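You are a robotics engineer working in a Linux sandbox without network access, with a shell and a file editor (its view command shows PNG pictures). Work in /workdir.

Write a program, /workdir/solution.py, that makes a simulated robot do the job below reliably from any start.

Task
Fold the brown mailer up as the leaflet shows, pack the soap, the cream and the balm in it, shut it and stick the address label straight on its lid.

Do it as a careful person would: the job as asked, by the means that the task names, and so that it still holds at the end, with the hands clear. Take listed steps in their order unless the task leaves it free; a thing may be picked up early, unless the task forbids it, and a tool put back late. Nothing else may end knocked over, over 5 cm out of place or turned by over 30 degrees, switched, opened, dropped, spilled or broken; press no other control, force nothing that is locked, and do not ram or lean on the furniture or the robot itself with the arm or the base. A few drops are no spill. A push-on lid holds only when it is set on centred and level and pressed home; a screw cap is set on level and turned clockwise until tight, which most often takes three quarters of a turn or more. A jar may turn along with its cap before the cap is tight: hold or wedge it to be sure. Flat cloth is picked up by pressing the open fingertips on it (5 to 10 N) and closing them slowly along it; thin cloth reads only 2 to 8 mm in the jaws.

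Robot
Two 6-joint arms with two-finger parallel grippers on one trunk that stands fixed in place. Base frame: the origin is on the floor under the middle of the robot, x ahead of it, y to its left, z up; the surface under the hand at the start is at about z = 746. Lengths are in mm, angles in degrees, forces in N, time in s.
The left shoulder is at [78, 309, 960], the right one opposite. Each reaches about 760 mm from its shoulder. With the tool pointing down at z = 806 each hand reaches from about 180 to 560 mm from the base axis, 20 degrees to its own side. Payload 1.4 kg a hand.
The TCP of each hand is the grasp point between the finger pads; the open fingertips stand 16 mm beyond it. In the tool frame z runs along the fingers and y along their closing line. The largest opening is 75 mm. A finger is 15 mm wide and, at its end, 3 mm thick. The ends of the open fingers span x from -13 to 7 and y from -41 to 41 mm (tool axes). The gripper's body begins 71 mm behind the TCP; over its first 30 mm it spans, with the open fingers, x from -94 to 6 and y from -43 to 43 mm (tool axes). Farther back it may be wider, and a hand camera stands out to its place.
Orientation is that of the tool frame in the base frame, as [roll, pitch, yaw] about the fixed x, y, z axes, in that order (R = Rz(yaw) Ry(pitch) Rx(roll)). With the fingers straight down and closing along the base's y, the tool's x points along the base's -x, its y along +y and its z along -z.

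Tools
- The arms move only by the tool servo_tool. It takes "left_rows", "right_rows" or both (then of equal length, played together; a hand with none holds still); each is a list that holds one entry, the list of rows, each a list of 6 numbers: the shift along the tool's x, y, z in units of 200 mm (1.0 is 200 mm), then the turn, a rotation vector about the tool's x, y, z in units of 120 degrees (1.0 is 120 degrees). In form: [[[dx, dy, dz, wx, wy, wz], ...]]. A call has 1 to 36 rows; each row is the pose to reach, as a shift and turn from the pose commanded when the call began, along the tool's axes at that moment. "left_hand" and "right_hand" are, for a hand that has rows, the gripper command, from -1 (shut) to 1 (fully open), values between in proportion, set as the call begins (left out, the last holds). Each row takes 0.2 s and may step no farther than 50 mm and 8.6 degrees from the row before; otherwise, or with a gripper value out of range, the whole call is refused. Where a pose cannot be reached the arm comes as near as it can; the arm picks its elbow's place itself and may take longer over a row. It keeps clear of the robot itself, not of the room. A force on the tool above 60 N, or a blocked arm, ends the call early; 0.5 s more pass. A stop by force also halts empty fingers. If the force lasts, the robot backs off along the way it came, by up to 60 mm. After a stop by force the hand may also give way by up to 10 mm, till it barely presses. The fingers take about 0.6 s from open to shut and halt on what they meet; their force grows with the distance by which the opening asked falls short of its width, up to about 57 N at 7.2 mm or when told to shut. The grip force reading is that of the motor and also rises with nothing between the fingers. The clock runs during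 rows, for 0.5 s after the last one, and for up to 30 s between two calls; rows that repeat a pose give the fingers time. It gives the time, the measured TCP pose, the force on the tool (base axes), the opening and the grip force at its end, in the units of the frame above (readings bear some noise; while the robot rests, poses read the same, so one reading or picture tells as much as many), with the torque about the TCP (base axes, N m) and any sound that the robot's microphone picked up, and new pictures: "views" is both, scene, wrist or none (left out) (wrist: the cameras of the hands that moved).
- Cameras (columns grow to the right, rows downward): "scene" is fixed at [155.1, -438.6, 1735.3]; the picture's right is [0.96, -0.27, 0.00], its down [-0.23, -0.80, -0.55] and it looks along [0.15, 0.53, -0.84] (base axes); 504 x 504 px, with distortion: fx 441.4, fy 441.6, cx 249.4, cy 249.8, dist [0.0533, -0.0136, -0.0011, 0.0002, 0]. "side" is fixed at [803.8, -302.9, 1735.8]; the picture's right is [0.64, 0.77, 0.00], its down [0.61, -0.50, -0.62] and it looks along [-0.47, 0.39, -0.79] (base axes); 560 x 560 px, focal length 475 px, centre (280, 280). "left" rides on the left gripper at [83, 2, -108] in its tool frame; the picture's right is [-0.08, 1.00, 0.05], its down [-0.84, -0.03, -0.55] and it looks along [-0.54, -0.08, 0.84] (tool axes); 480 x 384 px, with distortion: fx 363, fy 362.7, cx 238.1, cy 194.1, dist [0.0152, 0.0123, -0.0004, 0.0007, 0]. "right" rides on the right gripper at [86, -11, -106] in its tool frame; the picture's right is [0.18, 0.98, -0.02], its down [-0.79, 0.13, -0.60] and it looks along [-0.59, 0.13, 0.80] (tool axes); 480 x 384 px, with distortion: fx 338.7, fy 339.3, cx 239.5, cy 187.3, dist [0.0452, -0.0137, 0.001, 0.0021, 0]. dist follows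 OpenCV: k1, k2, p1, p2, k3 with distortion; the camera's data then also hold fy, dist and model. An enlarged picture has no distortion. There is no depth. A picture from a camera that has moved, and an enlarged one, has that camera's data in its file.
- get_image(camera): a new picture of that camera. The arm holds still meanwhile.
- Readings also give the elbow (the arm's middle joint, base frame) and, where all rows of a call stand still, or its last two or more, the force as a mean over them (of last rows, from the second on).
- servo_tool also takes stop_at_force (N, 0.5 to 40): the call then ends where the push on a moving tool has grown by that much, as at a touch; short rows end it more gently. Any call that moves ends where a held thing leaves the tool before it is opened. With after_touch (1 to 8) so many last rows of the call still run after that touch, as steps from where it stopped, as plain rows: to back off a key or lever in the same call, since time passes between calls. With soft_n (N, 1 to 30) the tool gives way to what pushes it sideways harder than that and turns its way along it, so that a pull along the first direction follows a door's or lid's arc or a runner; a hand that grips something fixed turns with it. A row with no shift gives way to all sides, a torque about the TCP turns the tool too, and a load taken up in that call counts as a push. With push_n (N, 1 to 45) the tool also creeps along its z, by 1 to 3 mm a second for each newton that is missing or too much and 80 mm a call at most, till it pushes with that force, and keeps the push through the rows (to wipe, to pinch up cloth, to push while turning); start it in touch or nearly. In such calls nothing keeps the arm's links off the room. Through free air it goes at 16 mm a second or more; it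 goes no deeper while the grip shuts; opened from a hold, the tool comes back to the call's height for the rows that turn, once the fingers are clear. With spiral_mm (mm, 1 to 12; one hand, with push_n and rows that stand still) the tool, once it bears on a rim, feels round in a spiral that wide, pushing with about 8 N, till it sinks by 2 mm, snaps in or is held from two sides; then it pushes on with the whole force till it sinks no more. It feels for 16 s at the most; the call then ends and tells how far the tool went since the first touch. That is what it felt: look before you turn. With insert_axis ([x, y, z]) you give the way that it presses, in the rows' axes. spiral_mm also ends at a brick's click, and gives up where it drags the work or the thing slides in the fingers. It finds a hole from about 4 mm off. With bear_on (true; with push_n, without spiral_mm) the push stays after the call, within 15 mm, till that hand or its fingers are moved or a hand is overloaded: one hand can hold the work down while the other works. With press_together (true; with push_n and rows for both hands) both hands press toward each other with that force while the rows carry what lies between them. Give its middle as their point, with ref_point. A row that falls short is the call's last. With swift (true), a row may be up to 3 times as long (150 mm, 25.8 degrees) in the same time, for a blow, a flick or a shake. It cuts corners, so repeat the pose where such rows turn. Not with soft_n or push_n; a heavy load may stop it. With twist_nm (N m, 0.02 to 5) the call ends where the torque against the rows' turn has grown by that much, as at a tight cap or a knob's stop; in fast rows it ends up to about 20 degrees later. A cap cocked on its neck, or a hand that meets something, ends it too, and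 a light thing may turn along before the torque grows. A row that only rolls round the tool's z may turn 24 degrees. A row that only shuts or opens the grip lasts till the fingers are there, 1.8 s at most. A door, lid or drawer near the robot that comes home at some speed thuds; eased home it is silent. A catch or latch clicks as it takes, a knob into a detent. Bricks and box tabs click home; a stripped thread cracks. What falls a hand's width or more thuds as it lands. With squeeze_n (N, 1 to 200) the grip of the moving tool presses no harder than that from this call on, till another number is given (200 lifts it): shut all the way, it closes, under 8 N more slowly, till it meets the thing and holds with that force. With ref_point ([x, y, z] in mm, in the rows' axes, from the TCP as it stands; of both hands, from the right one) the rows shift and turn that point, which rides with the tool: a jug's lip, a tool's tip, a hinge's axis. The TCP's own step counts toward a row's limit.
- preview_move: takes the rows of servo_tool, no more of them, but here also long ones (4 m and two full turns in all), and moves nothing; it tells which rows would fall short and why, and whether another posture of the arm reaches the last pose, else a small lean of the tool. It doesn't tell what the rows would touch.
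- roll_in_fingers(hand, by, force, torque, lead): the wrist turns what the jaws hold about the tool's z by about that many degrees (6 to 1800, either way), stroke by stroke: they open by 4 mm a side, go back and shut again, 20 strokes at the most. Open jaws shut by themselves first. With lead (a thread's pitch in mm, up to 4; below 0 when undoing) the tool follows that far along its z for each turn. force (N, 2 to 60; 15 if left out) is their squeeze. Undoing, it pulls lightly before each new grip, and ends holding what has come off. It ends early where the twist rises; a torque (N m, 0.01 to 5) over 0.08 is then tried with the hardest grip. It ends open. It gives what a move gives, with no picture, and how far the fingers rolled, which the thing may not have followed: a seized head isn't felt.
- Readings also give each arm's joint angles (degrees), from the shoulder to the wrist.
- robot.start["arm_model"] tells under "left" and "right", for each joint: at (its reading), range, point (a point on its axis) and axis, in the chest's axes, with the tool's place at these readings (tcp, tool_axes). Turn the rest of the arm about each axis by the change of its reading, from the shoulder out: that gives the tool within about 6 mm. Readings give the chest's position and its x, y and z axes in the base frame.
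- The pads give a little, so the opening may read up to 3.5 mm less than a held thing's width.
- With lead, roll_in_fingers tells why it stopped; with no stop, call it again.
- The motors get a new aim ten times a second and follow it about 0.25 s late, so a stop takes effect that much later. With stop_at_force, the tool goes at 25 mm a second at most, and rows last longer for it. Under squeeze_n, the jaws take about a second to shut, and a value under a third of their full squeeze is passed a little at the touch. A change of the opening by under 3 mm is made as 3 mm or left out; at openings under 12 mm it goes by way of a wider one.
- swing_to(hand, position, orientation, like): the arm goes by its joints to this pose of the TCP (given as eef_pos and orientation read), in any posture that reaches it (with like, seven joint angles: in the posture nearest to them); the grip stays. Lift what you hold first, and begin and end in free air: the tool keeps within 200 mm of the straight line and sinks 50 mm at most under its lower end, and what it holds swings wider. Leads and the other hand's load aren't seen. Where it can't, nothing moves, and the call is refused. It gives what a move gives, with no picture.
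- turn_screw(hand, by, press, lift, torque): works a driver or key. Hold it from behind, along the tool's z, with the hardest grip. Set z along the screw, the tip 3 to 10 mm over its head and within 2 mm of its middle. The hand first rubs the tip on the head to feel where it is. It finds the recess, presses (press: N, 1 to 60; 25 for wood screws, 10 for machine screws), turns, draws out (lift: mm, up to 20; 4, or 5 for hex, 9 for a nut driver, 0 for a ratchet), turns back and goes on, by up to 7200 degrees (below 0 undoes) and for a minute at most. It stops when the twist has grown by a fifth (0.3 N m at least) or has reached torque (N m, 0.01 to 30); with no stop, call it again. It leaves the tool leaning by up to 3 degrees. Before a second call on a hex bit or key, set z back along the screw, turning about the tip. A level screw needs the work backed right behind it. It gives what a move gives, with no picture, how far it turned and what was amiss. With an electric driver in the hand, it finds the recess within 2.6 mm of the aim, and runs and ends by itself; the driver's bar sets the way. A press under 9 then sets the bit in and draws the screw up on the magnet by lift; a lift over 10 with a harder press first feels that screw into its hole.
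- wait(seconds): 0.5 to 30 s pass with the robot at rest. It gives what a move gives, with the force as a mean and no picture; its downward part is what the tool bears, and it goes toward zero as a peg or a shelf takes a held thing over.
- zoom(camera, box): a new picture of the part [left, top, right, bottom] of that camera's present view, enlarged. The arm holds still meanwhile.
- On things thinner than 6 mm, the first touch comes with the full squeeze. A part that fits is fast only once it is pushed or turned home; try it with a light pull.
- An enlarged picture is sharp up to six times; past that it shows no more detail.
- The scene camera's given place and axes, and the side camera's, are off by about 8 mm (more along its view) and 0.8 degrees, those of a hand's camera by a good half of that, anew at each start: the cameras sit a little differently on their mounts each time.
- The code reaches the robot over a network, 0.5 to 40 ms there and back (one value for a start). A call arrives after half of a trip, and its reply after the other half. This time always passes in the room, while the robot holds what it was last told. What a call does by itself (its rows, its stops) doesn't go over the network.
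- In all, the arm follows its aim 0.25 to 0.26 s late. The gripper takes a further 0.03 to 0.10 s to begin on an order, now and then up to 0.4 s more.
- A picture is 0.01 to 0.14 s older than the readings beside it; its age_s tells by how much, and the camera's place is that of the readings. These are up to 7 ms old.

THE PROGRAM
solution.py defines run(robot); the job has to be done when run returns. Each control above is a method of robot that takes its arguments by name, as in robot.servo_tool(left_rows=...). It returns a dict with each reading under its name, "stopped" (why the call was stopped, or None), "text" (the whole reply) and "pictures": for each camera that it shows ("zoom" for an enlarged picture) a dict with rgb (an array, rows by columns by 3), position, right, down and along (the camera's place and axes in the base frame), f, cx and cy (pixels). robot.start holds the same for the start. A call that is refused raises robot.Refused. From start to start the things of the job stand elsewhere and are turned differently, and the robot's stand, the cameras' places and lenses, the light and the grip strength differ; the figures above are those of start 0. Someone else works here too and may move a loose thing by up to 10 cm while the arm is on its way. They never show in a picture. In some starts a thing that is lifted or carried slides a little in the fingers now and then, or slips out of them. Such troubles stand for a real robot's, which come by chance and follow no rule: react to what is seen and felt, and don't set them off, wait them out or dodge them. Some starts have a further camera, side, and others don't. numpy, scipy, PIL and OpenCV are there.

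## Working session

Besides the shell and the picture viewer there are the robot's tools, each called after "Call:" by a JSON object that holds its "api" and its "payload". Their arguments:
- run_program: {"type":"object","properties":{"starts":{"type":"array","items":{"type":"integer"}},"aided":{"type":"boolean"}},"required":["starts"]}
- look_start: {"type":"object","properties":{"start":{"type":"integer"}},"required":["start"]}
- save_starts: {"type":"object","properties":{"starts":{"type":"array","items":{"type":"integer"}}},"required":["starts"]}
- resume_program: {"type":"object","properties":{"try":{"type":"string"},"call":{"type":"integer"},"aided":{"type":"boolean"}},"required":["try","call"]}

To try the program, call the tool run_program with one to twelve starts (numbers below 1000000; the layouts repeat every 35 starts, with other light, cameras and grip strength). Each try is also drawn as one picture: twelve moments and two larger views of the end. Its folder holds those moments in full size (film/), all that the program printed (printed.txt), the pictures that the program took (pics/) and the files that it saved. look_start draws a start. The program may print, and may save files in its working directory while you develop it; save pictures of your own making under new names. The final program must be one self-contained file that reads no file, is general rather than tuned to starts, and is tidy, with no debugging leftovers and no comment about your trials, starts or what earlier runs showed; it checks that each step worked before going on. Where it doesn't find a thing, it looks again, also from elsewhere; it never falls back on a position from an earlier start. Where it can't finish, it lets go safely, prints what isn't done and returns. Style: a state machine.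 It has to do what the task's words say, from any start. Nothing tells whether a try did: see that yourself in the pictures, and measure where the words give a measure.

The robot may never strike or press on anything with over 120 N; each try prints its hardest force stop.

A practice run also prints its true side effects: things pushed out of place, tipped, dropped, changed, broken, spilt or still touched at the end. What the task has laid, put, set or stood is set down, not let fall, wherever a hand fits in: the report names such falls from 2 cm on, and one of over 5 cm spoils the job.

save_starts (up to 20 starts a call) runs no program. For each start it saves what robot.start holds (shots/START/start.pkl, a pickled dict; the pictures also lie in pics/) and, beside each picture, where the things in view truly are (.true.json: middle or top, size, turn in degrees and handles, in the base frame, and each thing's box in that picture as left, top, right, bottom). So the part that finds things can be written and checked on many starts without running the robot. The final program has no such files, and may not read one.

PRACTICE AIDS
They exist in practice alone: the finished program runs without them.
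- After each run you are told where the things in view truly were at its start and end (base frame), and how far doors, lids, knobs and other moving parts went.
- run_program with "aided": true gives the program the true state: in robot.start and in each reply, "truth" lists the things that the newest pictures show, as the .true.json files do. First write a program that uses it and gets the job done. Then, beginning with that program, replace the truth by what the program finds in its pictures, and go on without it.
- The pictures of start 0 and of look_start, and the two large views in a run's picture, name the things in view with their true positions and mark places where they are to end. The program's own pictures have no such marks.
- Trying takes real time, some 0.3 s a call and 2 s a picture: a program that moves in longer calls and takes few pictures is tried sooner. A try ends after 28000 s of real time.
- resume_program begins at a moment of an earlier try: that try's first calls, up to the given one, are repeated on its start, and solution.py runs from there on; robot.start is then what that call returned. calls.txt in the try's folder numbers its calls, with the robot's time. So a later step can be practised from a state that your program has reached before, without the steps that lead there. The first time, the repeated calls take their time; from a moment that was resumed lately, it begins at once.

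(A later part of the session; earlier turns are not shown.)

```bash
cd /workdir && cat $(tools/last)/notes.txt
```

```text
[61 0s] tilt 0 F 3
[62 83s] down is [  1.2 232.1   1.7] F [ 2.3 -0.6  2.5] edge z 0.1 [-0.0, 0.1, 0.0]
[63 84s] in is [  2.  227.7   1.4] F [-1.7  3.1  2.8] edge z 0.0 [-0.0, 0.0, -0.0]
[64 85s] 1 is [  2.6 225.2   2.8] F [1.4 0.7 0.7] edge z 0.0 [0.0, 0.0, -0.0]
[65 86s] 2 is [  3.3 218.6   3.9] F [ 4.8 -0.5 -1.8] edge z 0.0 [0.0, 0.0, -0.0]
[66 86s] 3 is [  4.8 215.7   4.1] F [2.2 0.1 0.6] edge z 0.0 [0.0, 0.0, -0.0]
[67 87s] 5 is [  4.7 215.7   4.8] F [ 0.3  0.1 -1. ] edge z 0.0 [0.0, 0.0, -0.0]
[68 88s] off is [  1.9 239.8  19.5] F [ 1.4 -0.9 -0.2] edge z 0.0 [0.0, 0.0, -0.0]
[69 91s] flat is [ -0.2 218.3  19.1] F [-1.1  1.1 -1.5] edge z 0.0 [0.0, 0.0, -0.0]
[69 91s] tilt 8 F 5
[70 92s] down is [  0.1 231.6   0.2] F [ 2.6 -0.4 -0.1] edge z 0.0 [0.0, 0.0, -0.0]
[71 93s] in is [ -0.2 226.7  -0.3] F [-3.2  4.9  1.8] edge z 0.0 [0.0, 0.0, -0.0]
[72 94s] 1 is [  0.2 226.7   1.3] F [ 0.3  2.6 -1.7] edge z 0.9 [0.4, 0.0, -0.0]
[73 95s] 2 is [ -0.  226.4   3.3] F [ 2.9  3.4 -1.4] edge z 3.0 [1.3, 0.0, -0.0]
[74 96s] 3 is [ -0.1 226.5   3.8] F [-0.1  3.7 -0.8] edge z 3.6 [1.5, 0.1, -0.0]
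[75 96s] 5 is [ -0.  226.5   5.1] F [ 4.6  1.9 -1.1] edge z 4.6 [1.8, 0.3, 0.1]
[76 97s] 8 is [ -0.1 226.3   7.9] F [-0.9  3.3 -0.2] edge z 7.7 [2.4, 1.1, 0.8]
[77 98s] 8 is [ -0.1 226.3   7.9] F [ 0.2  3.4 -0.8] edge z 7.7 [2.4, 1.1, 0.8]
[78 99s] 8 is [ -0.1 226.3   7.9] F [ 0.4  3.7 -0.7] edge z 7.7 [2.4, 1.1, 0.8]
[79 100s] 11 is [  0.  226.2  11.1] F [ 0.8  3.1 -0.4] edge z 10.8 [3.2, 1.7, 1.4]
[80 100s] off is [  0.7 239.8  19.7] F [ 4.7 -1.  -1.5] edge z 2.8 [0.1, 1.1, 1.2]
[81 103s] flat is [ -0.5 219.   20.3] F [-0.5  1.2 -1. ] edge z 2.8 [0.1, 1.1, 1.2]
[81 103s] tilt 20 F 3
[82 105s] down is [  0.3 233.6   1.4] F [ 1.3 -0.1  0.3] edge z 2.8 [0.1, 1.1, 1.2]
[83 106s] in is [ -1.  226.7   0.7] F [-1.4  2.2  0.9] edge z 2.8 [0.1, 1.1, 1.2]
[84 106s] 1 is [ -0.4 226.6   2. ] F [ 3.4  2.6 -1.8] edge z 3.7 [0.5, 1.1, 1.2]
[85 107s] 2 is [ -0.6 226.6   2.2] F [-1.1  2.5 -0.8] edge z 4.2 [0.7, 1.1, 1.2]
[86 108s] 3 is [ -0.7 226.5   2.7] F [ 0.2  2.9 -1. ] edge z 4.7 [0.9, 1.1, 1.2]
[87 108s] 5 is [ -0.8 226.6   5.7] F [ 0.5  1.3 -0.1] edge z 7.6 [2.2, 1.1, 1.2]
[88 109s] 8 is [ -0.6 226.2   7.7] F [-0.4  1.8 -1.5] edge z 9.3 [2.9, 1.2, 1.2]
[89 110s] 8 is [ -0.6 226.2   7.6] F [-0.6  2.4 -1. ] edge z 9.3 [2.9, 1.2, 1.2]
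[90 111s] 8 is [ -0.6 226.2   7.6] F [-0.5  2.5 -0.8] edge z 9.3 [2.9, 1.2, 1.2]
[91 112s] 11 is [ -0.7 225.9  10.9] F [-0.5  0.4 -0.9] edge z 12.9 [4.0, 1.8, 1.5]
[92 113s] off is [  0.9 239.5  20.7] F [-1.4  0.  -1.2] edge z 2.6 [-0.0, 1.1, 1.2]
[93 115s] flat is [ -0.6 220.2  19.1] F [ 0.1 -0.3 -2.3] edge z 1.3 [-0.0, 0.5, 0.7]
[93 115s] tilt -1 F 6
[94 117s] down is [ -0.  233.    3.3] F [1.3 0.1 5.4] edge z 1.3 [-0.0, 0.5, 0.7]
[95 118s] in is [  0.9 224.8   2.3] F [-1.2  4.9  3.2] edge z 1.5 [-0.0, 0.6, 0.7]
[96 119s] 1 is [  0.9 224.8   3.3] F [-1.   5.5 -0.1] edge z 2.4 [0.3, 0.8, 0.7]
[97 120s] 2 is [  1.  224.8   3.9] F [ 0.8  4.8 -1.7] edge z 2.8 [0.5, 0.8, 0.7]
[98 120s] 3 is [  1.1 224.8   4.2] F [ 0.9  5.2 -0.9] edge z 2.8 [0.5, 0.8, 0.7]
[99 121s] 5 is [  1.3 224.6   5.5] F [ 0.   4.7 -2.6] edge z 3.8 [0.9, 0.8, 0.7]
[100 122s] 8 is [  0.1 210.6   5.8] F [-0.6  1.7 -1. ] edge z 3.5 [0.5, 1.1, 1.0]
[101 123s] 8 is [  4.8 207.    8.1] F [ 0.1  0.4 -1.2] edge z 3.5 [0.5, 1.1, 1.0]
[102 124s] 8 is [  4.8 207.    8.1] F [ 0.4  0.1 -1.2] edge z 3.5 [0.5, 1.1, 1.0]
[103 125s] 11 is [  6.9 205.9  11.6] F [-0.5 -0.2 -1.4] edge z 3.5 [0.5, 1.1, 1.0]
[104 126s] off is [  2.4 241.   21.7] F [ 0.1 -0.2 -1. ] edge z 3.5 [0.5, 1.1, 1.0]
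[105 128s] flat is [  0.8 220.   20.1] F [ 1.2 -0.8 -1.6] edge z 2.9 [0.3, 1.0, 1.0]
[105 128s] == CHECKPOINT flip1 TRUE box[376, -40, 746] yaw-1 tilt0
[105 128s] wall 86 cpu 1
```

```bash
cd /workdir && cat > exp/e3.py <<'EOF'
def main(robot):
    job=revive(Bench,robot); rig=job.rig
    M=job.place
    def T(p,R): return M@tip_pose(p,R)
    def st(tag,h,off=0):
        a=job.arms[h]; A={t['name'][13:].replace(' wall',''):t['now'] for t in DEV['truth'] or [] if 'now' in t}
        e=apply(folded(A)['left inner'],vec(0,INNER_END,0))
        note(tag,'is',apply(inv(M)@a.pose,TIP+off*EY),'F',a.force,'edge',e[1:],[A.get('left '+n) for n in ('outer','top','inner')])
        job.angles.update({k:v for k,v in A.items() if k in PANELS})
    h='left'
    def arc(r,a):
        R=leaning(90,10,180)
        return T(vec(0,165+r*math.cos(math.radians(a)),r*math.sin(math.radians(a)))-37.5*R[:,1],R)
    job.go(h,shifted(arc(68,0),25*EZ),grip=75,then=[shifted(arc(68,0),-.2*EZ)]); st('down',h,37.5)
    rig.line(h,[arc(64,0)]*2,push=(0,-5,-1)); st('in',h,37.5)
    for A in ([1,2,4,7,10],[15,20],[25,30],[35,40]):
        rig.play({h:[arc(64,a) for a in A]+[arc(64,A[-1])]*2},pushes={h:[-5*(rot(EX,a*.5)@EY) for a in A]}); st(A,h,37.5)
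    rig.line(h,[arc(90,40)],50); st('off',h)
    for k in range(2):
        rig.call('wait',seconds=1.5); st('wait',h)
    rig.picture(h)
    checkpoint(job,'flip1')
EOF
python3 tools/build.py exp/e3.py runs/013_start31/ck_61.pkl; python3 tools/mock.py 31 | tail -3
```

```text
[71 11s] == CHECKPOINT flip1 TRUE 
[71 11s] wall 0 cpu 1
```

Call:
{"api": "resume_program", "payload": {"try": "013_start31", "call": 61, "aided": true}}

```text
start 31: the program ran to its end; ended at 95 s after 10 calls; force stops 0; side effects: order is still touched; picture: runs/017_start31/film.png
truly, at the start (base frame, mm): brown mailer middle [376.0, -38.0, 746.0], turned -91.0 degrees; soap middle [579.0, 367.0, 759.0], turned -118.0 degrees; brown mailer inside top [380.0, -38.0, 747.0], turned -91.0 degrees; cream middle [484.0, 358.0, 760.0], turned 49.0 degrees; balm middle [420.0, 368.0, 759.0], turned -140.0 degrees; address label middle [374.0, -398.0, 819.0], turned -81.0 degrees; label feeder middle [399.0, -394.0, 782.0], turned -81.0 degrees; teal t-shirt middle [297.0, -599.0, 781.0], its own corners (two of the hem, then the upper outer ends) [[291.0, -678.0, 746.0], [285.0, -605.0, 746.0], [393.0, -556.0, 745.0], [210.0, -647.0, 745.0]], the middle of its top edge [315.0, -516.0, 749.0], 19% lying open; brown mailer right inner wall middle [374.0, -237.0, 746.0], turned to 0.0 degrees (shut 90.0, open 0.0); brown mailer right wall top middle [374.0, -203.0, 746.0], turned to 0.0 degrees (shut 90.0, open 0.0); washcloth middle [508.0, -575.0, 766.0], its own corners [[493.0, -622.0, 747.0], [571.0, -539.0, 747.0], [474.0, -552.0, 784.0], [410.0, -638.0, 747.0]], 28% lying open; brown mailer right front ear middle [288.0, -157.0, 746.0], turned to -0.0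 degrees (shut 90.0, open 0.0); brown mailer right outer wall middle [375.0, -168.0, 746.0], turned to -0.0 degrees (shut 90.0, open 0.0); order board middle [484.0, 379.0, 747.0], turned -88.0 degrees; brown mailer right back ear middle [462.0, -159.0, 746.0], turned to 0.0 degrees (shut 90.0, open 0.0); left drawer of the table middle [431.0, 290.0, 649.0], slid to 0.0 (shut 0.0, open 310.0)
truly, at the end (base frame, mm): brown mailer middle [376.0, -39.0, 746.0], turned -91.0 degrees; soap middle [579.0, 367.0, 759.0], turned -118.0 degrees; brown mailer inside top [380.0, -39.0, 747.0], turned -91.0 degrees; cream middle [484.0, 358.0, 760.0], turned 49.0 degrees; balm middle [420.0, 368.0, 759.0], turned -140.0 degrees; address label middle [374.0, -398.0, 819.0], turned -81.0 degrees; brown mailer left inner wall middle [379.0, 160.0, 747.0], turned to -0.1 degrees (shut 90.0, open 0.0); brown mailer left wall top middle [378.0, 126.0, 747.0], turned to -0.3 degrees (shut 90.0, open 0.0); brown mailer right outer wall middle [375.0, -169.0, 746.0], turned to 0.0 degrees (shut 90.0, open 0.0); brown mailer front wall middle [289.0, -38.0, 746.0], turned to 0.0 degrees (shut 90.0, open 0.0); brown mailer back wall middle [465.0, -40.0, 746.0], turned to 0.0 degrees (shut 90.0, open 0.0); brown mailer left outer wall middle [378.0, 91.0, 746.0], turned to 0.6 degrees (shut 90.0, open 0.0); brown mailer right front ear middle [288.0, -158.0, 746.0], turned to 0.0 degrees (shut 90.0, open 0.0); brown mailer right back ear middle [462.0, -160.0, 746.0], turned to 0.0 degrees (shut 90.0, open 0.0); brown mailer right wall top middle [374.0, -204.0, 746.0], turned to -0.0 degrees (shut 90.0, open 0.0); brown mailer left front ear middle [291.0, 82.0, 746.0], turned to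 0.0 degrees (shut 90.0, open 0.0)
truly, parts that move: brown mailer right inner wall turns from 90 (shut) to 0 (open) degrees: 0 at the start, 0 to 0 on the way, -0 at the end; brown mailer right wall top turns from 90 (shut) to 0 (open) degrees: 0 at the start, 0 to 0 on the way, -0 at the end; brown mailer right front ear turns from 90 (shut) to 0 (open) degrees: -0 at the start, -0 to -0 on the way, 0 at the end; brown mailer right outer wall turns from 90 (shut) to 0 (open) degrees: -0 at the start, -0 to -0 on the way, 0 at the end; brown mailer right back ear turns from 90 (shut) to 0 (open) degrees: 0 at the start, 0 to 0 on the way, 0 at the end; left drawer of the table slides from 0 (shut) to 310 (open) mm: 0 at the start, 0 to 0 on the way, 0 at the end; right drawer of the table slides from 0 (shut) to 310 (open) mm: 0 at the start, 0 to 0 on the way, 0 at the end; brown mailer left inner wall turns from 90 (shut) to 0 (open) degrees: 0 at the start, -0.1 to 8.4 on the way, -0.1 at the end
```

```bash
cd /workdir && cat $(tools/last)/notes.txt
```

```text
[62 83s] down is [  0.1 234.5  -0.3] F [0.2 0.1 4.5] edge [229.5   0. ] [-0.0, 0.0, 0.0]
[63 84s] in is [  0.9 227.2  -0. ] F [-0.8  3.6  0.8] edge [229.5   0. ] [0.0, 0.0, -0.0]
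[64 86s] [1, 2, 4, 7, 10] is [  0.9 226.7  10.8] F [-0.   3.9 -1.1] edge [229.2  10.4] [3.0, 1.7, 1.4]
[65 87s] [15, 20] is [  1.  224.7  21.9] F [ 0.7  3.9 -0.8] edge [227.5  21.7] [4.3, 5.5, 5.1]
[66 89s] [25, 30] is [  0.8 222.   30.6] F [ 0.9  5.2 -1.1] edge [225.1  30.4] [5.0, 8.8, 8.4]
[67 90s] [35, 40] is [ -1.4 200.3  38.9] F [-0.2  2.  -1. ] edge [229.5   0.9] [0.6, -0.3, -0.1]
[68 91s] off is [ -0.2 197.7  63.7] F [ 3.7 -1.  -1.2] edge [229.5   0.9] [0.6, -0.3, -0.1]
[69 93s] wait is [  0.  197.9  63.5] F [ 0.9 -0.5 -0.3] edge [229.5   0.9] [0.6, -0.3, -0.1]
[70 95s] wait is [  0.  197.9  63.5] F [ 0.5 -0.4 -0.4] edge [229.5   0.9] [0.6, -0.3, -0.1]
[71 95s] == CHECKPOINT flip1 TRUE box[376, -39, 746] yaw-1 tilt0
[71 95s] wall 28 cpu 1
```

```bash
cd /workdir && cat > exp/e3.py <<'EOF'
def main(robot):
    job=revive(Bench,robot); rig=job.rig
    M=job.place
    def T(p,R): return M@tip_pose(p,R)
    def st(tag,h,off=37.5):
        a=job.arms[h]; A={t['name'][13:].replace(' wall',''):t['now'] for t in DEV['truth'] or [] if 'now' in t}
        e=apply(folded(A)['left inner'],vec(0,INNER_END,0))
        note(tag,'is',apply(inv(M)@a.pose,TIP+off*EY),'F',a.force,'edge',e[1:],[A.get('left '+n) for n in ('outer','top','inner')])
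        job.angles.update({k:v for k,v in A.items() if k in PANELS})
    h='left'
    def P(y,z,t):
        R=leaning(90,t,180)
        return T(vec(0,y,z)-37.5*R[:,1],R)
    job.go(h,P(233,25,7),grip=75,then=[P(233,-.3,7)]); st('down',h)
    rig.line(h,[P(229,0,7)]*2,push=(0,-5,-1)); st('in',h)
    rig.line(h,[P(229,3,7),P(228,12,7)],20,push=(0,-5,0)); st('up',h)
    for t in (20,35,50):
        rig.line(h,[P(228,12,t)],20,push=(0,-5,0)); st(t,h)
    rig.picture(h)
    rig.line(h,[P(205,12,50)],30); st('under',h)
    rig.picture(h)
    checkpoint(job,'flip1')
EOF
python3 tools/build.py exp/e3.py runs/013_start31/ck_61.pkl; python3 tools/mock.py 31 | tail -3
```

```text
[70 10s] == CHECKPOINT flip1 TRUE 
[70 10s] wall 0 cpu 1
```

Call:
{"api": "resume_program", "payload": {"try": "013_start31", "call": 61, "aided": true}}

```text
start 31: the program ran to its end; ended at 90 s after 9 calls; force stops 0; side effects: order is still touched; picture: runs/018_start31/film.png
truly, at the start (base frame, mm): brown mailer middle [376.0, -38.0, 746.0], turned -91.0 degrees; soap middle [579.0, 367.0, 759.0], turned -118.0 degrees; brown mailer inside top [380.0, -38.0, 747.0], turned -91.0 degrees; cream middle [484.0, 358.0, 760.0], turned 49.0 degrees; balm middle [420.0, 368.0, 759.0], turned -140.0 degrees; address label middle [374.0, -398.0, 819.0], turned -81.0 degrees; label feeder middle [399.0, -394.0, 782.0], turned -81.0 degrees; teal t-shirt middle [297.0, -599.0, 781.0], its own corners (two of the hem, then the upper outer ends) [[291.0, -678.0, 746.0], [285.0, -605.0, 746.0], [393.0, -556.0, 745.0], [210.0, -647.0, 745.0]], the middle of its top edge [315.0, -516.0, 749.0], 19% lying open; brown mailer right inner wall middle [374.0, -237.0, 746.0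], turned to 0.0 degrees (shut 90.0, open 0.0); brown mailer right wall top middle [374.0, -203.0, 746.0], turned to 0.0 degrees (shut 90.0, open 0.0); washcloth middle [508.0, -575.0, 766.0], its own corners [[493.0, -622.0, 747.0], [571.0, -539.0, 747.0], [474.0, -552.0, 784.0], [410.0, -638.0, 747.0]], 28% lying open; brown mailer right front ear middle [288.0, -157.0, 746.0], turned to -0.0 degrees (shut 90.0, open 0.0); brown mailer right outer wall middle [375.0, -168.0, 746.0], turned to -0.0 degrees (shut 90.0, open 0.0); order board middle [484.0, 379.0, 747.0], turned -88.0 degrees; brown mailer right back ear middle [462.0, -159.0, 746.0], turned to 0.0 degrees (shut 90.0, open 0.0); left drawer of the table middle [431.0, 290.0, 649.0], slid to 0.0 (shut 0.0, open 310.0)
truly, at the end (base frame, mm): brown mailer middle [376.0, -40.0, 746.0], turned -91.0 degrees; soap middle [579.0, 367.0, 759.0], turned -118.0 degrees; brown mailer inside top [380.0, -40.0, 747.0], turned -91.0 degrees; cream middle [484.0, 358.0, 760.0], turned 49.0 degrees; balm middle [420.0, 368.0, 759.0], turned -140.0 degrees; address label middle [374.0, -398.0, 819.0], turned -81.0 degrees; brown mailer left inner wall middle [379.0, 160.0, 747.0], turned to 1.1 degrees (shut 90.0, open 0.0); brown mailer left wall top middle [379.0, 125.0, 746.0], turned to 1.0 degrees (shut 90.0, open 0.0); brown mailer left outer wall middle [378.0, 90.0, 746.0], turned to 0.2 degrees (shut 90.0, open 0.0); brown mailer right outer wall middle [375.0, -170.0, 746.0], turned to 0.0 degrees (shut 90.0, open 0.0); brown mailer front wall middle [289.0, -38.0, 746.0], turned to 0.0 degrees (shut 90.0, open 0.0); brown mailer back wall middle [465.0, -41.0, 746.0], turned to -0.0 degrees (shut 90.0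, open 0.0); brown mailer right front ear middle [288.0, -158.0, 746.0], turned to 0.0 degrees (shut 90.0, open 0.0); brown mailer right back ear middle [462.0, -161.0, 746.0], turned to 0.0 degrees (shut 90.0, open 0.0); brown mailer right wall top middle [374.0, -204.0, 746.0], turned to -0.0 degrees (shut 90.0, open 0.0); brown mailer left front ear middle [291.0, 81.0, 746.0], turned to 0.0 degrees (shut 90.0, open 0.0)
truly, parts that move: brown mailer right inner wall turns from 90 (shut) to 0 (open) degrees: 0 at the start, 0 to 0 on the way, -0 at the end; brown mailer right wall top turns from 90 (shut) to 0 (open) degrees: 0 at the start, 0 to 0 on the way, -0 at the end; brown mailer right front ear turns from 90 (shut) to 0 (open) degrees: -0 at the start, -0 to -0 on the way, 0 at the end; brown mailer right outer wall turns from 90 (shut) to 0 (open) degrees: -0 at the start, -0 to -0 on the way, 0 at the end; brown mailer right back ear turns from 90 (shut) to 0 (open) degrees: 0 at the start, 0 to 0 on the way, 0 at the end; left drawer of the table slides from 0 (shut) to 310 (open) mm: 0 at the start, 0 to 0 on the way, 0 at the end; right drawer of the table slides from 0 (shut) to 310 (open) mm: 0 at the start, 0 to 0 on the way, 0 at the end; brown mailer left inner wall turns from 90 (shut) to 0 (open) degrees: 0 at the start, 0 to 2.2 on the way, 1.1 at the end
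```

```bash
cd /workdir && cat $(tools/last)/notes.txt
```

```text
[62 83s] down is [ -0.4 234.2  -0.6] F [-0.3  0.3  2.1] edge [229.5   0. ] [-0.0, 0.0, 0.0]
[63 84s] in is [  0.7 226.5  -0.2] F [-1.9  3.9  0.9] edge [229.5   0. ] [0.0, 0.0, -0.0]
[64 85s] up is [  0.7 225.6  11.6] F [ 0.8  3.8 -0.5] edge [229.1  11.2] [3.0, 2.0, 1.8]
[65 86s] 20 is [ -0.1 224.6  13.2] F [ 1.   3.1 -1.2] edge [229.   12.5] [3.1, 2.6, 2.2]
[66 88s] 35 is [ -0.4 224.8  11.3] F [ 3.7  2.1 -1.2] edge [229.1  10.7] [2.3, 2.6, 2.2]
[67 89s] 50 is [ -3.  214.2  15.1] F [-2.8 -0.8  0.5] edge [229.5   2.8] [0.2, 1.0, 1.1]
[69 90s] under is [ -0.6 203.4  12.5] F [ 1.6  0.5 -1.1] edge [229.5   2.8] [0.2, 1.0, 1.1]
[70 90s] == CHECKPOINT flip1 TRUE box[376, -40, 746] yaw-1 tilt0 Linner=1
[70 90s] wall 23 cpu 1
```

```bash
cd /workdir && python3 - <<'EOF'
s=open('exp/e3.py').read()
s=s.replace("    job.go(h,P(233,25,7),grip=75,then=[P(233,-.3,7)]); st('down',h)\n","    rig.line(h,[P(220,25,30),P(233,15,7),P(233,-.3,7)],60); st('down',h)\n")
s=s.replace("P(229,0,7)]*2,push=(0,-5,-1)","P(227,0,7)]*2,push=(0,-3.5,-1)").replace("push=(0,-5,0)","push=(0,-3.5,0)")
open('exp/e3b.py','w').write(s)
EOF
python3 tools/build.py exp/e3b.py runs/018_start31/ck_70.pkl; python3 tools/mock.py 31 | tail -3
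```

```text
[79 9s] == CHECKPOINT flip1 TRUE 
[79 9s] wall 0 cpu 1
```

Call:
{"api": "resume_program", "payload": {"try": "018_start31", "call": 70, "aided": true}}

```text
start 31: the program ran to its end; ended at 100 s after 9 calls; force stops 0; side effects: order is still touched; order left inner is still touched; picture: runs/019_start31/film.png
truly, at the start (base frame, mm): brown mailer middle [376.0, -38.0, 746.0], turned -91.0 degrees; soap middle [579.0, 367.0, 759.0], turned -118.0 degrees; brown mailer inside top [380.0, -38.0, 747.0], turned -91.0 degrees; cream middle [484.0, 358.0, 760.0], turned 49.0 degrees; balm middle [420.0, 368.0, 759.0], turned -140.0 degrees; address label middle [374.0, -398.0, 819.0], turned -81.0 degrees; label feeder middle [399.0, -394.0, 782.0], turned -81.0 degrees; teal t-shirt middle [297.0, -599.0, 781.0], its own corners (two of the hem, then the upper outer ends) [[291.0, -678.0, 746.0], [285.0, -605.0, 746.0], [393.0, -556.0, 745.0], [210.0, -647.0, 745.0]], the middle of its top edge [315.0, -516.0, 749.0], 19% lying open; brown mailer right inner wall middle [374.0, -237.0, 746.0], turned to 0.0 degrees (shut 90.0, open 0.0); brown mailer right wall top middle [374.0, -203.0, 746.0], turned to 0.0 degrees (shut 90.0, open 0.0); washcloth middle [508.0, -575.0, 766.0], its own corners [[493.0, -622.0, 747.0], [571.0, -539.0, 747.0], [474.0, -552.0, 784.0], [410.0, -638.0, 747.0]], 28% lying open; brown mailer right front ear middle [288.0, -157.0, 746.0], turned to -0.0 degrees (shut 90.0, open 0.0); brown mailer right outer wall middle [375.0, -168.0, 746.0], turned to -0.0 degrees (shut 90.0, open 0.0); order board middle [484.0, 379.0, 747.0], turned -88.0 degrees; brown mailer right back ear middle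 [462.0, -159.0, 746.0], turned to 0.0 degrees (shut 90.0, open 0.0); left drawer of the table middle [431.0, 290.0, 649.0], slid to 0.0 (shut 0.0, open 310.0)
truly, at the end (base frame, mm): brown mailer middle [376.0, -40.0, 746.0], turned -91.0 degrees; soap middle [579.0, 367.0, 759.0], turned -118.0 degrees; brown mailer inside top [380.0, -40.0, 747.0], turned -91.0 degrees; cream middle [484.0, 358.0, 760.0], turned 49.0 degrees; balm middle [420.0, 368.0, 759.0], turned -140.0 degrees; address label middle [374.0, -398.0, 819.0], turned -81.0 degrees; brown mailer left inner wall middle [379.0, 158.0, 760.0], turned to 3.2 degrees (shut 90.0, open 0.0); brown mailer left wall top middle [379.0, 125.0, 753.0], turned to 3.6 degrees (shut 90.0, open 0.0); brown mailer left outer wall middle [378.0, 90.0, 749.0], turned to 5.8 degrees (shut 90.0, open 0.0); brown mailer right outer wall middle [375.0, -170.0, 746.0], turned to 0.0 degrees (shut 90.0, open 0.0); brown mailer front wall middle [289.0, -39.0, 746.0], turned to 0.0 degrees (shut 90.0, open 0.0); brown mailer back wall middle [465.0, -41.0, 746.0], turned to 0.0 degrees (shut 90.0, open 0.0); brown mailer right front ear middle [288.0, -159.0, 746.0], turned to 0.0 degrees (shut 90.0, open 0.0); brown mailer right back ear middle [462.0, -161.0, 746.0], turned to 0.0 degrees (shut 90.0, open 0.0); brown mailer right wall top middle [374.0, -205.0, 746.0], turned to -0.0 degrees (shut 90.0, open 0.0); brown mailer left front ear middle [291.0, 81.0, 746.0], turned to 0.0 degrees (shut 90.0, open 0.0)
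truly, parts that move: brown mailer right inner wall turns from 90 (shut) to 0 (open) degrees: 0 at the start, 0 to 0 on the way, -0 at the end; brown mailer right wall top turns from 90 (shut) to 0 (open) degrees: 0 at the start, 0 to 0 on the way, -0 at the end; brown mailer right front ear turns from 90 (shut) to 0 (open) degrees: -0 at the start, -0 to -0 on the way, 0 at the end; brown mailer right outer wall turns from 90 (shut) to 0 (open) degrees: -0 at the start, -0 to -0 on the way, 0 at the end; brown mailer right back ear turns from 90 (shut) to 0 (open) degrees: 0 at the start, 0 to 0 on the way, 0 at the end; left drawer of the table slides from 0 (shut) to 310 (open) mm: 0 at the start, 0 to 0 on the way, 0 at the end; right drawer of the table slides from 0 (shut) to 310 (open) mm: 0 at the start, 0 to 0 on the way, 0 at the end; brown mailer left inner wall turns from 90 (shut) to 0 (open) degrees: 0 at the start, 0 to 3.2 on the way, 3.2 at the end
```

```bash
cd /workdir && cat $(tools/last)/notes.txt
```

```text
[71 92s] down is [ -0.1 231.8  -0.6] F [0.6 0.9 2.4] edge [229.5   2.8] [0.2, 1.0, 1.1]
[72 93s] in is [ -0.3 225.7  -0.3] F [-0.2  3.7  1.9] edge [229.5   2.8] [0.2, 1.0, 1.1]
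[73 95s] up is [ -0.1 225.5  11.5] F [-0.9  1.4 -0.7] edge [228.9  14. ] [4.3, 2.0, 1.7]
[74 96s] 20 is [ -0.7 224.1  13.5] F [ 2.8  1.1 -1. ] edge [228.7  15.9] [4.5, 2.7, 2.3]
[75 97s] 35 is [ -0.7 223.7  13.6] F [2.3 1.3 0.2] edge [228.6  16.4] [4.7, 2.7, 2.3]
[76 98s] 50 is [ -1.8 220.4  14. ] F [-5.1 -1.3  1.4] edge [228.2  19.3] [5.8, 2.9, 2.5]
[78 100s] under is [  0.2 213.1  10.2] F [ 3.1  3.  -1.7] edge [227.9  20.9] [5.8, 3.6, 3.2]
[79 100s] == CHECKPOINT flip1 TRUE box[376, -40, 746] yaw-1 tilt0 Linner=3 Ltop=4 Louter=6
[79 100s] wall 19 cpu 1
```

```bash
cd /workdir && cat > exp/e5.py <<'EOF'
def main(robot):
    job=revive(Bench,robot); rig=job.rig
    job.place=shifted(job.place,-2*EY)
    M=job.place
    def T(p,R): return M@tip_pose(p,R)
    def st(tag,h,off=0):
        a=job.arms[h]; A={t['name'][13:].replace(' wall',''):t['now'] for t in DEV['truth'] or [] if 'now' in t}
        note(tag,'is',apply(inv(M)@a.pose,TIP+off*EY),'F',a.force,[A.get('left '+n) for n in ('outer','top','inner')],a.opening)
        job.angles.update({k:v for k,v in A.items() if k in PANELS})
    h='left'
    def A(o,t,i): return {'left outer':o,'left top':t,'left inner':i}
    def G(a,depth=14,off=0): return M@folded(a)['left inner']@tip_pose((0,INNER_END-depth,MID+off),leaning(90,90,180))
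    rig.line(h,[G(A(22,6,6),off=36)],40); st('raise',h)
    for w in (50,25,0):
        rig.line(h,[G(A(22,6,6),off=max(0,w/2-1.5))],60,grip=w,squeeze_n=15); st('close',h)
    checkpoint(job,'gripped')
    for top in (45,90,120):
        rig.play({h:through(job.arms[h].goal,[G(A(o,0,0)) for o in np.linspace(job.angles.get('left outer',22)+3,top,10)],80)}); st(top,h)
        rig.line(h,[G(A(top,0,0))]*2+[G(A(top,0,0),-25)],60,grip=20); st('released',h)
        for k in (1,5): rig.call('wait',seconds=k); st('wait',h)
        if top<120:
            a=dict(job.angles)
            rig.line(h,[G(A((top+a.get('left outer',22))/2,0,0),-25),G(a,-20),G(a)],80,grip=30); rig.grip(h,0,5); st('regrip',h)
    snap(job)
    checkpoint(job,'flip1')
EOF
python3 tools/build.py exp/e5.py runs/019_start31/ck_79.pkl; python3 tools/mock.py 31 | tail -3
```

```text
[95 25s] wall 0 cpu 1
```

```bash
cd /workdir && python3 tools/mock.py 31 | tail -22 | cut -c1-150
```

```text
[89 13s] regrip is [  0.7 212.9  21.6] F [-0.1  0.6  0.1] [None, None, None] 0.00
[90 18s] 90 is [ -0.5  98.1 116.7] F [-0.1  0.6  0.1] [None, None, None] 0.00
[91 20s] released is [ -0.2  97.3 161. ] F [-0.1  0.6  0.1] [None, None, None] 20.00
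[92 20s] wait is [ -0.2  97.3 161. ] F [-0.1  0.6  0.1] [None, None, None] 20.00
[93 20s] wait is [ -0.2  97.3 161. ] F [-0.1  0.6  0.1] [None, None, None] 20.00
[95 25s] regrip is [  0.7 212.9  21.6] F [-0.1  0.6  0.1] [None, None, None] 0.00
[95 25s] Traceback (most recent call last):
  File "solution.py", line 1013, in run
    main(robot)
    ~~~~^^^^^^^
  File "solution.py", line 1038, in main
    rig.play({h:through(job.arms[h].goal,[G(A(o,0,0)) for o in np.linspace(job.angles.get('left outer',22)+3,top,10)],80)}); st(top,h)
    ~~~~~~~~^^^^^^^^^^^^^^^^^^^^^^^^^^^^^^^^^^^^^^^^^^^^^^^^^^^^^^^^^^^^^^^^^^^^^^^^^^^^^^^^^^^^^^^^^^^^^^^^^^^^^^^^^^^^^^^
  File "solution.py", line 686, in play
    args = {h + "_rows": [self.arms[h].rows(p[part], pushes[h][part])] for h, p in paths.items()}
                          ~~~~~~~~~~~~~~~~~^^^^^^^^^^^^^^^^^^^^^^^^^^
  File "solution.py", line 569, in rows
    raise Failure(f"the {self.hand} hand cannot reach its next pose")
sol.Failure: the left hand cannot reach its next pose

[95 25s] wall 0 cpu 1
```

```bash
cd /workdir && sed -i 's/(45,90,120)/(45,90,105)/; s/top<120/top<105/' exp/e5.py && python3 tools/build.py exp/e5.py runs/019_start31/ck_79.pkl; python3 tools/mock.py 31 | tail -2 | cut -c1-150
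```

```text
[95 25s] wall 0 cpu 1
```

Call:
{"api": "resume_program", "payload": {"try": "019_start31", "call": 79, "aided": true}}

```text
start 31: the program ran to its end; ended at 143 s after 16 calls; force stops 0; side effects: order is still touched; order left inner is still touched; order board is still touched; picture: runs/020_start31/film.png
truly, at the start (base frame, mm): brown mailer middle [376.0, -38.0, 746.0], turned -91.0 degrees; soap middle [579.0, 367.0, 759.0], turned -118.0 degrees; brown mailer inside top [380.0, -38.0, 747.0], turned -91.0 degrees; cream middle [484.0, 358.0, 760.0], turned 49.0 degrees; balm middle [420.0, 368.0, 759.0], turned -140.0 degrees; address label middle [374.0, -398.0, 819.0], turned -81.0 degrees; label feeder middle [399.0, -394.0, 782.0], turned -81.0 degrees; teal t-shirt middle [297.0, -599.0, 781.0], its own corners (two of the hem, then the upper outer ends) [[291.0, -678.0, 746.0], [285.0, -605.0, 746.0], [393.0, -556.0, 745.0], [210.0, -647.0, 745.0]], the middle of its top edge [315.0, -516.0, 749.0], 19% lying open; brown mailer right inner wall middle [374.0, -237.0, 746.0], turned to 0.0 degrees (shut 90.0, open 0.0); brown mailer right wall top middle [374.0, -203.0, 746.0], turned to 0.0 degrees (shut 90.0, open 0.0); washcloth middle [508.0, -575.0, 766.0], its own corners [[493.0, -622.0, 747.0], [571.0, -539.0, 747.0], [474.0, -552.0, 784.0], [410.0, -638.0, 747.0]], 28% lying open; brown mailer right front ear middle [288.0, -157.0, 746.0], turned to -0.0 degrees (shut 90.0, open 0.0); brown mailer right outer wall middle [375.0, -168.0, 746.0], turned to -0.0 degrees (shut 90.0, open 0.0); order board middle [484.0, 379.0, 747.0], turned -88.0 degrees; brown mailer right back ear middle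 [462.0, -159.0, 746.0], turned to 0.0 degrees (shut 90.0, open 0.0); left drawer of the table middle [431.0, 290.0, 649.0], slid to 0.0 (shut 0.0, open 310.0)
truly, at the end (base frame, mm): brown mailer middle [377.0, -41.0, 746.0], turned -91.0 degrees; soap middle [586.0, 351.0, 759.0], turned -116.0 degrees; brown mailer inside top [381.0, -41.0, 747.0], turned -91.0 degrees; cream middle [509.0, 318.0, 760.0], turned 46.0 degrees; balm middle [423.0, 356.0, 759.0], turned -145.0 degrees; address label middle [374.0, -398.0, 819.0], turned -81.0 degrees; brown mailer left inner wall middle [380.0, 154.0, 774.0], turned to 0.1 degrees (shut 90.0, open 0.0); brown mailer left wall top middle [379.0, 121.0, 764.0], turned to 0.4 degrees (shut 90.0, open 0.0); brown mailer right outer wall middle [375.0, -171.0, 746.0], turned to 0.0 degrees (shut 90.0, open 0.0); brown mailer front wall middle [289.0, -40.0, 746.0], turned to 0.0 degrees (shut 90.0, open 0.0); brown mailer back wall middle [465.0, -42.0, 746.0], turned to -0.0 degrees (shut 90.0, open 0.0); brown mailer left outer wall middle [379.0, 88.0, 755.0], turned to 16.1 degrees (shut 90.0, open 0.0); brown mailer right front ear middle [288.0, -160.0, 746.0], turned to 0.0 degrees (shut 90.0, open 0.0); brown mailer right back ear middle [461.0, -162.0, 746.0], turned to 0.0 degrees (shut 90.0, open 0.0); brown mailer right wall top middle [374.0, -206.0, 746.0], turned to -0.0 degrees (shut 90.0, open 0.0); brown mailer left back ear middle [465.0, 78.0, 746.0], turned to 0.0 degrees (shut 90.0, open 0.0)
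truly, parts that move: brown mailer right inner wall turns from 90 (shut) to 0 (open) degrees: 0 at the start, 0 to 0 on the way, -0 at the end; brown mailer right wall top turns from 90 (shut) to 0 (open) degrees: 0 at the start, 0 to 0 on the way, -0 at the end; brown mailer right front ear turns from 90 (shut) to 0 (open) degrees: -0 at the start, -0 to -0 on the way, 0 at the end; brown mailer right outer wall turns from 90 (shut) to 0 (open) degrees: -0 at the start, -0 to -0 on the way, 0 at the end; brown mailer right back ear turns from 90 (shut) to 0 (open) degrees: 0 at the start, 0 to 0 on the way, 0 at the end; left drawer of the table slides from 0 (shut) to 310 (open) mm: 0 at the start, 0 to 0 on the way, 0 at the end; brown mailer left inner wall turns from 90 (shut) to 0 (open) degrees: 1.1 at the start, -0.5 to 7 on the way, 0.1 at the end; brown mailer left wall top turns from 90 (shut) to 0 (open) degrees: 1 at the start, -0.5 to 7.9 on the way, 0.4 at the end
 ~~~~~~~~^^^^^^^^^^^^^^^^^^^^^^^^^^^^^^^^^^^^^^^^^^^^^^^^^^^^^^^^^^^^^^^^^^^^^^^^^^^^^^^^^^^^^^^^^^^^^^^^^^^^^^^^^^^^^^^
  File "solution.py", line 686, in play
    args = {h + "_rows": [self.arms[h].rows(p[part], pushes[h][part])] for h, p in paths.items()}
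                          ~~~~~~~~~~~~~~~~~^^^^^^^^^^^^^^^^^^^^^^^^^^
  File "solution.py", line 569, in rows
    raise Failure(f"the {self.hand} hand cannot reach its next pose")
<run_path>.Failure: the left hand cannot reach its next pose
```

```bash
cd /workdir && cat $(tools/last)/notes.txt
```

```text
[80 101s] raise is [ -0.  182.2  80. ] F [-3.  -1.3 -0.7] [19.3, 7.9, 7.0] 74.90
[81 103s] close is [  0.  188.   70.8] F [ 4.5  1.6 -2.3] [19.1, 7.7, 7.0] 51.50
[82 104s] close is [ -0.9 196.7  61.3] F [-3.1 -1.4  1.4] [17.3, 6.9, 6.3] 39.80
[83 105s] close is [ -1.2 202.6  52.2] F [-3.9 -1.7  0.8] [16.4, 6.2, 5.7] 25.00
[83 105s] == CHECKPOINT gripped TRUE box[377, -40, 746] yaw-1 tilt0 Linner=6 Ltop=6 Louter=16
[84 108s] 45 is [  0.  185.5  79.7] F [ 3.8  1.8 -3.1] [38.1, 4.8, 3.7] 2.30
[85 110s] released is [ -0.6 210.4 110.5] F [-1.3 -1.6 -2.4] [11.4, 0.3, 0.5] 20.30
[86 111s] wait is [ -0.6 210.3 110.3] F [-0.1 -0.5 -0.7] [11.4, 0.3, 0.5] 20.30
[87 117s] wait is [ -0.6 210.3 110.3] F [-0.1 -0.4 -0.8] [11.4, 0.3, 0.5] 20.30
[89 123s] regrip is [ 22.6 221.7  44.9] F [-0.2 -0.4  4.3] [11.1, 0.2, 0.4] 0.00
[90 127s] 90 is [ -0.7 100.1 117.1] F [-2.5  2.  -0.2] [11.1, 0.2, 0.4] 0.00
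[91 129s] released is [  0.3  98.6 157.4] F [ 0.4  0.6 -1.6] [11.1, 0.2, 0.4] 19.90
[92 130s] wait is [  0.5  98.6 157.2] F [-0.1 -0.1 -0.7] [11.1, 0.2, 0.4] 19.90
[93 136s] wait is [  0.5  98.6 157.2] F [ 0.  -0.  -0.7] [11.1, 0.2, 0.4] 19.90
[95 144s] regrip is [ 10.7 219.3  36. ] F [0.2 0.9 2.3] [16.1, 0.4, 0.1] 2.70
[95 144s] Traceback (most recent call last):
  File "solution.py", line 1013, in run
    main(robot)
    ~~~~^^^^^^^
  File "solution.py", line 1038, in main
    rig.play({h:through(job.arms[h].goal,[G(A(o,0,0)) for o in np.linspace(job.angles.get('left outer',22)+3,top,10)],80)}); st(top,h)
    ~~~~~~~~^^^^^^^^^^^^^^^^^^^^^^^^^^^^^^^^^^^^^^^^^^^^^^^^^^^^^^^^^^^^^^^^^^^^^^^^^^^^^^^^^^^^^^^^^^^^^^^^^^^^^^^^^^^^^^^
  File "solution.py", line 686, in play
    args = {h + "_rows": [self.arms[h].rows(p[part], pushes[h][part])] for h, p in paths.items()}
                          ~~~~~~~~~~~~~~~~~^^^^^^^^^^^^^^^^^^^^^^^^^^
  File "solution.py", line 569, in rows
    raise Failure(f"the {self.hand} hand cannot reach its next pose")
<run_path>.Failure: the left hand cannot reach its next pose

[95 144s] wall 70 cpu 1
```

```bash
cd /workdir && cat > exp/e5.py <<'EOF'
def main(robot):
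    job=revive(Bench,robot); rig=job.rig
    M=job.place
    def T(p,R): return M@tip_pose(p,R)
    def st(tag,h,off=0):
        a=job.arms[h]; A={t['name'][13:].replace(' wall',''):t['now'] for t in DEV['truth'] or [] if 'now' in t}
        note(tag,'is',apply(inv(M)@a.pose,TIP+off*EY),'F',a.force,[A.get('left '+n) for n in ('outer','top','inner')],a.opening)
        job.angles.update({k:v for k,v in A.items() if k in PANELS})
    h='left'
    def A(o,t,i): return {'left outer':o,'left top':t,'left inner':i}
    def G(a,depth=14,off=0): return M@folded(a)['left inner']@tip_pose((0,INNER_END-depth,MID+off),leaning(90,90,180))
    rig.grip(h,0,4,squeeze_n=200)
    at=22
    for top in (65,106):
        rig.play({h:through(job.arms[h].goal,[G(A(o,0,0)) for o in np.linspace(at+3,top,10)],80)}); st(top,h)
        if top>100: rig.call('wait',seconds=0.5); st('wait',h)
        rig.line(h,[G(A(top-10,0,0)),G(A(top-20,0,0)),G(A(top-20,0,0)),G(A(top-25,0,0),-25)],60,grip=30); st('released',h)
        for k in (1,5): rig.call('wait',seconds=k); st('wait',h)
        if top<100:
            at=job.angles['left outer'] if DEV['truth'] else 30
            rig.line(h,[G(A(at+2,0,0),-20),G(A(at+2,0,0))],80,grip=40); rig.grip(h,0,5); st('regrip',h)
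    checkpoint(job,'flip1')
EOF
python3 tools/build.py exp/e5.py runs/020_start31/ck_83.pkl; python3 tools/mock.py 31 | tail -3
```

```text
[90 10s] wall 0 cpu 1
```

Call:
{"api": "resume_program", "payload": {"try": "020_start31", "call": 83, "aided": true}}

```text
start 31: the program ran to its end; ended at 122 s after 7 calls; force stops 0; side effects: order is still touched; order left inner is still touched; picture: runs/021_start31/film.png
truly, at the start (base frame, mm): brown mailer middle [376.0, -38.0, 746.0], turned -91.0 degrees; soap middle [579.0, 367.0, 759.0], turned -118.0 degrees; brown mailer inside top [380.0, -38.0, 747.0], turned -91.0 degrees; cream middle [484.0, 358.0, 760.0], turned 49.0 degrees; balm middle [420.0, 368.0, 759.0], turned -140.0 degrees; address label middle [374.0, -398.0, 819.0], turned -81.0 degrees; label feeder middle [399.0, -394.0, 782.0], turned -81.0 degrees; teal t-shirt middle [297.0, -599.0, 781.0], its own corners (two of the hem, then the upper outer ends) [[291.0, -678.0, 746.0], [285.0, -605.0, 746.0], [393.0, -556.0, 745.0], [210.0, -647.0, 745.0]], the middle of its top edge [315.0, -516.0, 749.0], 19% lying open; brown mailer right inner wall middle [374.0, -237.0, 746.0], turned to 0.0 degrees (shut 90.0, open 0.0); brown mailer right wall top middle [374.0, -203.0, 746.0], turned to 0.0 degrees (shut 90.0, open 0.0); washcloth middle [508.0, -575.0, 766.0], its own corners [[493.0, -622.0, 747.0], [571.0, -539.0, 747.0], [474.0, -552.0, 784.0], [410.0, -638.0, 747.0]], 28% lying open; brown mailer right front ear middle [288.0, -157.0, 746.0], turned to -0.0 degrees (shut 90.0, open 0.0); brown mailer right outer wall middle [375.0, -168.0, 746.0], turned to -0.0 degrees (shut 90.0, open 0.0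); order board middle [484.0, 379.0, 747.0], turned -88.0 degrees; brown mailer right back ear middle [462.0, -159.0, 746.0], turned to 0.0 degrees (shut 90.0, open 0.0); left drawer of the table middle [431.0, 290.0, 649.0], slid to 0.0 (shut 0.0, open 310.0)
truly, at the end (base frame, mm): brown mailer middle [377.0, -40.0, 746.0], turned -91.0 degrees; soap middle [579.0, 367.0, 759.0], turned -118.0 degrees; brown mailer inside top [381.0, -40.0, 747.0], turned -91.0 degrees; cream middle [484.0, 358.0, 760.0], turned 49.0 degrees; balm middle [420.0, 368.0, 759.0], turned -140.0 degrees; address label middle [374.0, -398.0, 819.0], turned -81.0 degrees; brown mailer left inner wall middle [380.0, 148.0, 792.0], turned to -1.0 degrees (shut 90.0, open 0.0); brown mailer left wall top middle [379.0, 118.0, 777.0], turned to -0.5 degrees (shut 90.0, open 0.0); brown mailer right outer wall middle [375.0, -170.0, 746.0], turned to 0.0 degrees (shut 90.0, open 0.0); brown mailer front wall middle [289.0, -38.0, 746.0], turned to 0.0 degrees (shut 90.0, open 0.0); brown mailer left outer wall middle [379.0, 87.0, 761.0], turned to 28.0 degrees (shut 90.0, open 0.0); brown mailer back wall middle [465.0, -41.0, 746.0], turned to 0.0 degrees (shut 90.0, open 0.0); brown mailer right front ear middle [288.0, -158.0, 746.0], turned to 0.0 degrees (shut 90.0, open 0.0); brown mailer right back ear middle [461.0, -161.0, 746.0], turned to 0.0 degrees (shut 90.0, open 0.0); brown mailer right wall top middle [374.0, -204.0, 746.0], turned to -0.0 degrees (shut 90.0, open 0.0); brown mailer left front ear middle [292.0, 82.0, 746.0], turned to 0.0 degrees (shut 90.0, open 0.0)
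truly, parts that move: brown mailer right inner wall turns from 90 (shut) to 0 (open) degrees: 0 at the start, 0 to 0 on the way, -0 at the end; brown mailer right wall top turns from 90 (shut) to 0 (open) degrees: 0 at the start, 0 to 0 on the way, -0 at the end; brown mailer right front ear turns from 90 (shut) to 0 (open) degrees: -0 at the start, -0 to -0 on the way, 0 at the end; brown mailer right outer wall turns from 90 (shut) to 0 (open) degrees: -0 at the start, -0 to -0 on the way, 0 at the end; brown mailer right back ear turns from 90 (shut) to 0 (open) degrees: 0 at the start, 0 to 0 on the way, 0 at the end; left drawer of the table slides from 0 (shut) to 310 (open) mm: 0 at the start, 0 to 0 on the way, 0 at the end; brown mailer left inner wall turns from 90 (shut) to 0 (open) degrees: 3.2 at the start, -1 to 7 on the way, -1 at the end; brown mailer left wall top turns from 90 (shut) to 0 (open) degrees: 3.6 at the start, -0.5 to 7.9 on the way, -0.5 at the end
top,10)],80)}); st(top,h)
    ~~~~~~~~^^^^^^^^^^^^^^^^^^^^^^^^^^^^^^^^^^^^^^^^^^^^^^^^^^^^^^^^^^^^^^^^^^^^^^^^^^^^^^^^^^
  File "solution.py", line 686, in play
    args = {h + "_rows": [self.arms[h].rows(p[part], pushes[h][part])] for h, p in paths.items()}
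                          ~~~~~~~~~~~~~~~~~^^^^^^^^^^^^^^^^^^^^^^^^^^
  File "solution.py", line 569, in rows
    raise Failure(f"the {self.hand} hand cannot reach its next pose")
<run_path>.Failure: the left hand cannot reach its next pose
```

```bash
cd /workdir && cat $(tools/last)/notes.txt
```

```text
[85 109s] 65 is [ -0.6 152.9 104.5] F [-3.8  0.5 -3. ] [59.1, 4.2, 3.1] 2.00
[86 111s] released is [ -0.5 218.6 100.8] F [-0.5 -0.7  0. ] [24.4, 1.0, 1.1] 30.00
[87 113s] wait is [ -0.3 218.7 101. ] F [-1.5 -0.7  0.2] [24.4, 1.0, 1.1] 30.00
[88 118s] wait is [ -0.3 218.7 101. ] F [-1.  -0.6  0.2] [24.4, 1.0, 1.1] 30.00
[90 122s] regrip is [  0.7 202.2  54.2] F [ 1.1  0.5 -0.3] [28.0, -0.5, -1.0] 2.00
[90 122s] Traceback (most recent call last):
  File "solution.py", line 1013, in run
    main(robot)
    ~~~~^^^^^^^
  File "solution.py", line 1035, in main
    rig.play({h:through(job.arms[h].goal,[G(A(o,0,0)) for o in np.linspace(at+3,top,10)],80)}); st(top,h)
    ~~~~~~~~^^^^^^^^^^^^^^^^^^^^^^^^^^^^^^^^^^^^^^^^^^^^^^^^^^^^^^^^^^^^^^^^^^^^^^^^^^^^^^^^^^
  File "solution.py", line 686, in play
    args = {h + "_rows": [self.arms[h].rows(p[part], pushes[h][part])] for h, p in paths.items()}
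                          ~~~~~~~~~~~~~~~~~^^^^^^^^^^^^^^^^^^^^^^^^^^
  File "solution.py", line 569, in rows
    raise Failure(f"the {self.hand} hand cannot reach its next pose")
<run_path>.Failure: the left hand cannot reach its next pose

[90 122s] wall 30 cpu 1
```

```bash
cd /workdir && cat > exp/e5.py <<'EOF'
def main(robot):
    job=revive(Bench,robot); rig=job.rig
    M=job.place
    def T(p,R): return M@tip_pose(p,R)
    def st(tag,h,off=0):
        a=job.arms[h]; A={t['name'][13:].replace(' wall',''):t['now'] for t in DEV['truth'] or [] if 'now' in t}
        note(tag,'is',apply(inv(M)@a.pose,TIP+off*EY),'F',a.force,[A.get('left '+n) for n in ('outer','top','inner')],a.opening,tr()[:40])
        job.angles.update({k:v for k,v in A.items() if k in PANELS})
    h='left'
    def A(o,t,i): return {'left outer':o,'left top':t,'left inner':i}
    def G(a,depth=14,off=0): return M@folded(a)['left inner']@tip_pose((0,INNER_END-depth,MID+off),leaning(90,90,180))
    def O(o,tilt,off=0): return T(apply(folded(A(o,0,0))['left outer'],vec(0,WIDTH+50,-1-off)),leaning(90,tilt,180))
    rig.grip(h,0,4,squeeze_n=200)
    RL=leaning(-90,30,180)
    rig.line('right',[T((0,-40,15),RL),T((0,-80,15),RL),T((0,-80,3),RL)]); rig.press('right',vec(0,0,-8))
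    rig.play({h:through(job.arms[h].goal,[G(A(o,0,0)) for o in np.linspace(25,92,10)],80)}); st(92,h)
    rig.line(h,[G(A(80,0,0)),G(A(70,0,0)),G(A(60,0,0)),G(A(55,0,0),-25)],60,grip=30); st('released',h)
    rig.line(h,[O(45,50,110),O(25,70,10)@frame(p=(0,0,-90)),O(40,70,15)],80,grip=0) if 0 else None
    rig.line(h,[T((0,215,70),leaning(90,50,180))],80,grip=0)
    at=42
    def Q(o,r,tilt): return T(apply(folded(A(o,0,0))['left outer'],vec(0,WIDTH+r,-2)),leaning(90,tilt,180))
    rig.line(h,[Q(40,115,60),Q(60,90,55),Q(70,50,50)],80); st('at70',h)
    at=70
    for top,hold in ((90,.5),(90,8),(120,.5),(150,.5),(150,8),(168,.5)):
        rig.line(h,[O(o,np.interp(o,(70,150),(50,25))) for o in np.linspace(at,top,8)],80); 
        rig.call('wait',seconds=hold); st(top,h)
        at=0.62*(top-20)-10
        rig.line(h,[O(o,np.interp(o,(30,70,150),(75,50,25))) for o in np.linspace(top,at,8)],80); st('released',h)
    rig.call('wait',seconds=20); st('wait',h)
    checkpoint(job,'flip1')
EOF
python3 tools/build.py exp/e5.py runs/020_start31/ck_83.pkl; python3 tools/mock.py 31 | tail -3
```

```text
[84 1s] wall 0 cpu 1
```

```bash
cd /workdir && python3 tools/mock.py 31 | tail -22 | cut -c1-200
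```

```text
[84 1s] Traceback (most recent call last):
  File "solution.py", line 1013, in run
    main(robot)
    ~~~~^^^^^^^
  File "solution.py", line 1035, in main
    rig.line('right',[T((0,-40,15),RL),T((0,-80,15),RL),T((0,-80,3),RL)]); rig.press('right',vec(0,0,-8))
    ~~~~~~~~^^^^^^^^^^^^^^^^^^^^^^^^^^^^^^^^^^^^^^^^^^^^^^^^^^^^^^^^^^^^^
  File "solution.py", line 702, in line
    return self.play({hand: path}, None if grip is None else {hand: grip}, {hand: [vec(*push)]}, **options)
           ~~~~~~~~~^^^^^^^^^^^^^^^^^^^^^^^^^^^^^^^^^^^^^^^^^^^^^^^^^^^^^^^^^^^^^^^^^^^^^^^^^^^^^^^^^^^^^^^
  File "solution.py", line 689, in play
    reply = self.call("servo_tool", **args, **options)
  File "solution.py", line 670, in call
    reply = getattr(self.robot, tool)(**args)
  File "/workdir/tools/mock.py", line 17, in servo_tool
    Q=Rotation.from_rotvec(rows[:,3:]*120,degrees=True); assert np.degrees((Q[:-1].inv()*Q[1:]).magnitude().max())<=8.6*m,'turn'
                                                                ^^^^^^^^^^^^^^^^^^^^^^^^^^^^^^^^^^^^^^^^^^^^^^^^^^^^^^^^^
AssertionError: turn

[84 1s] wall 0 cpu 1
```

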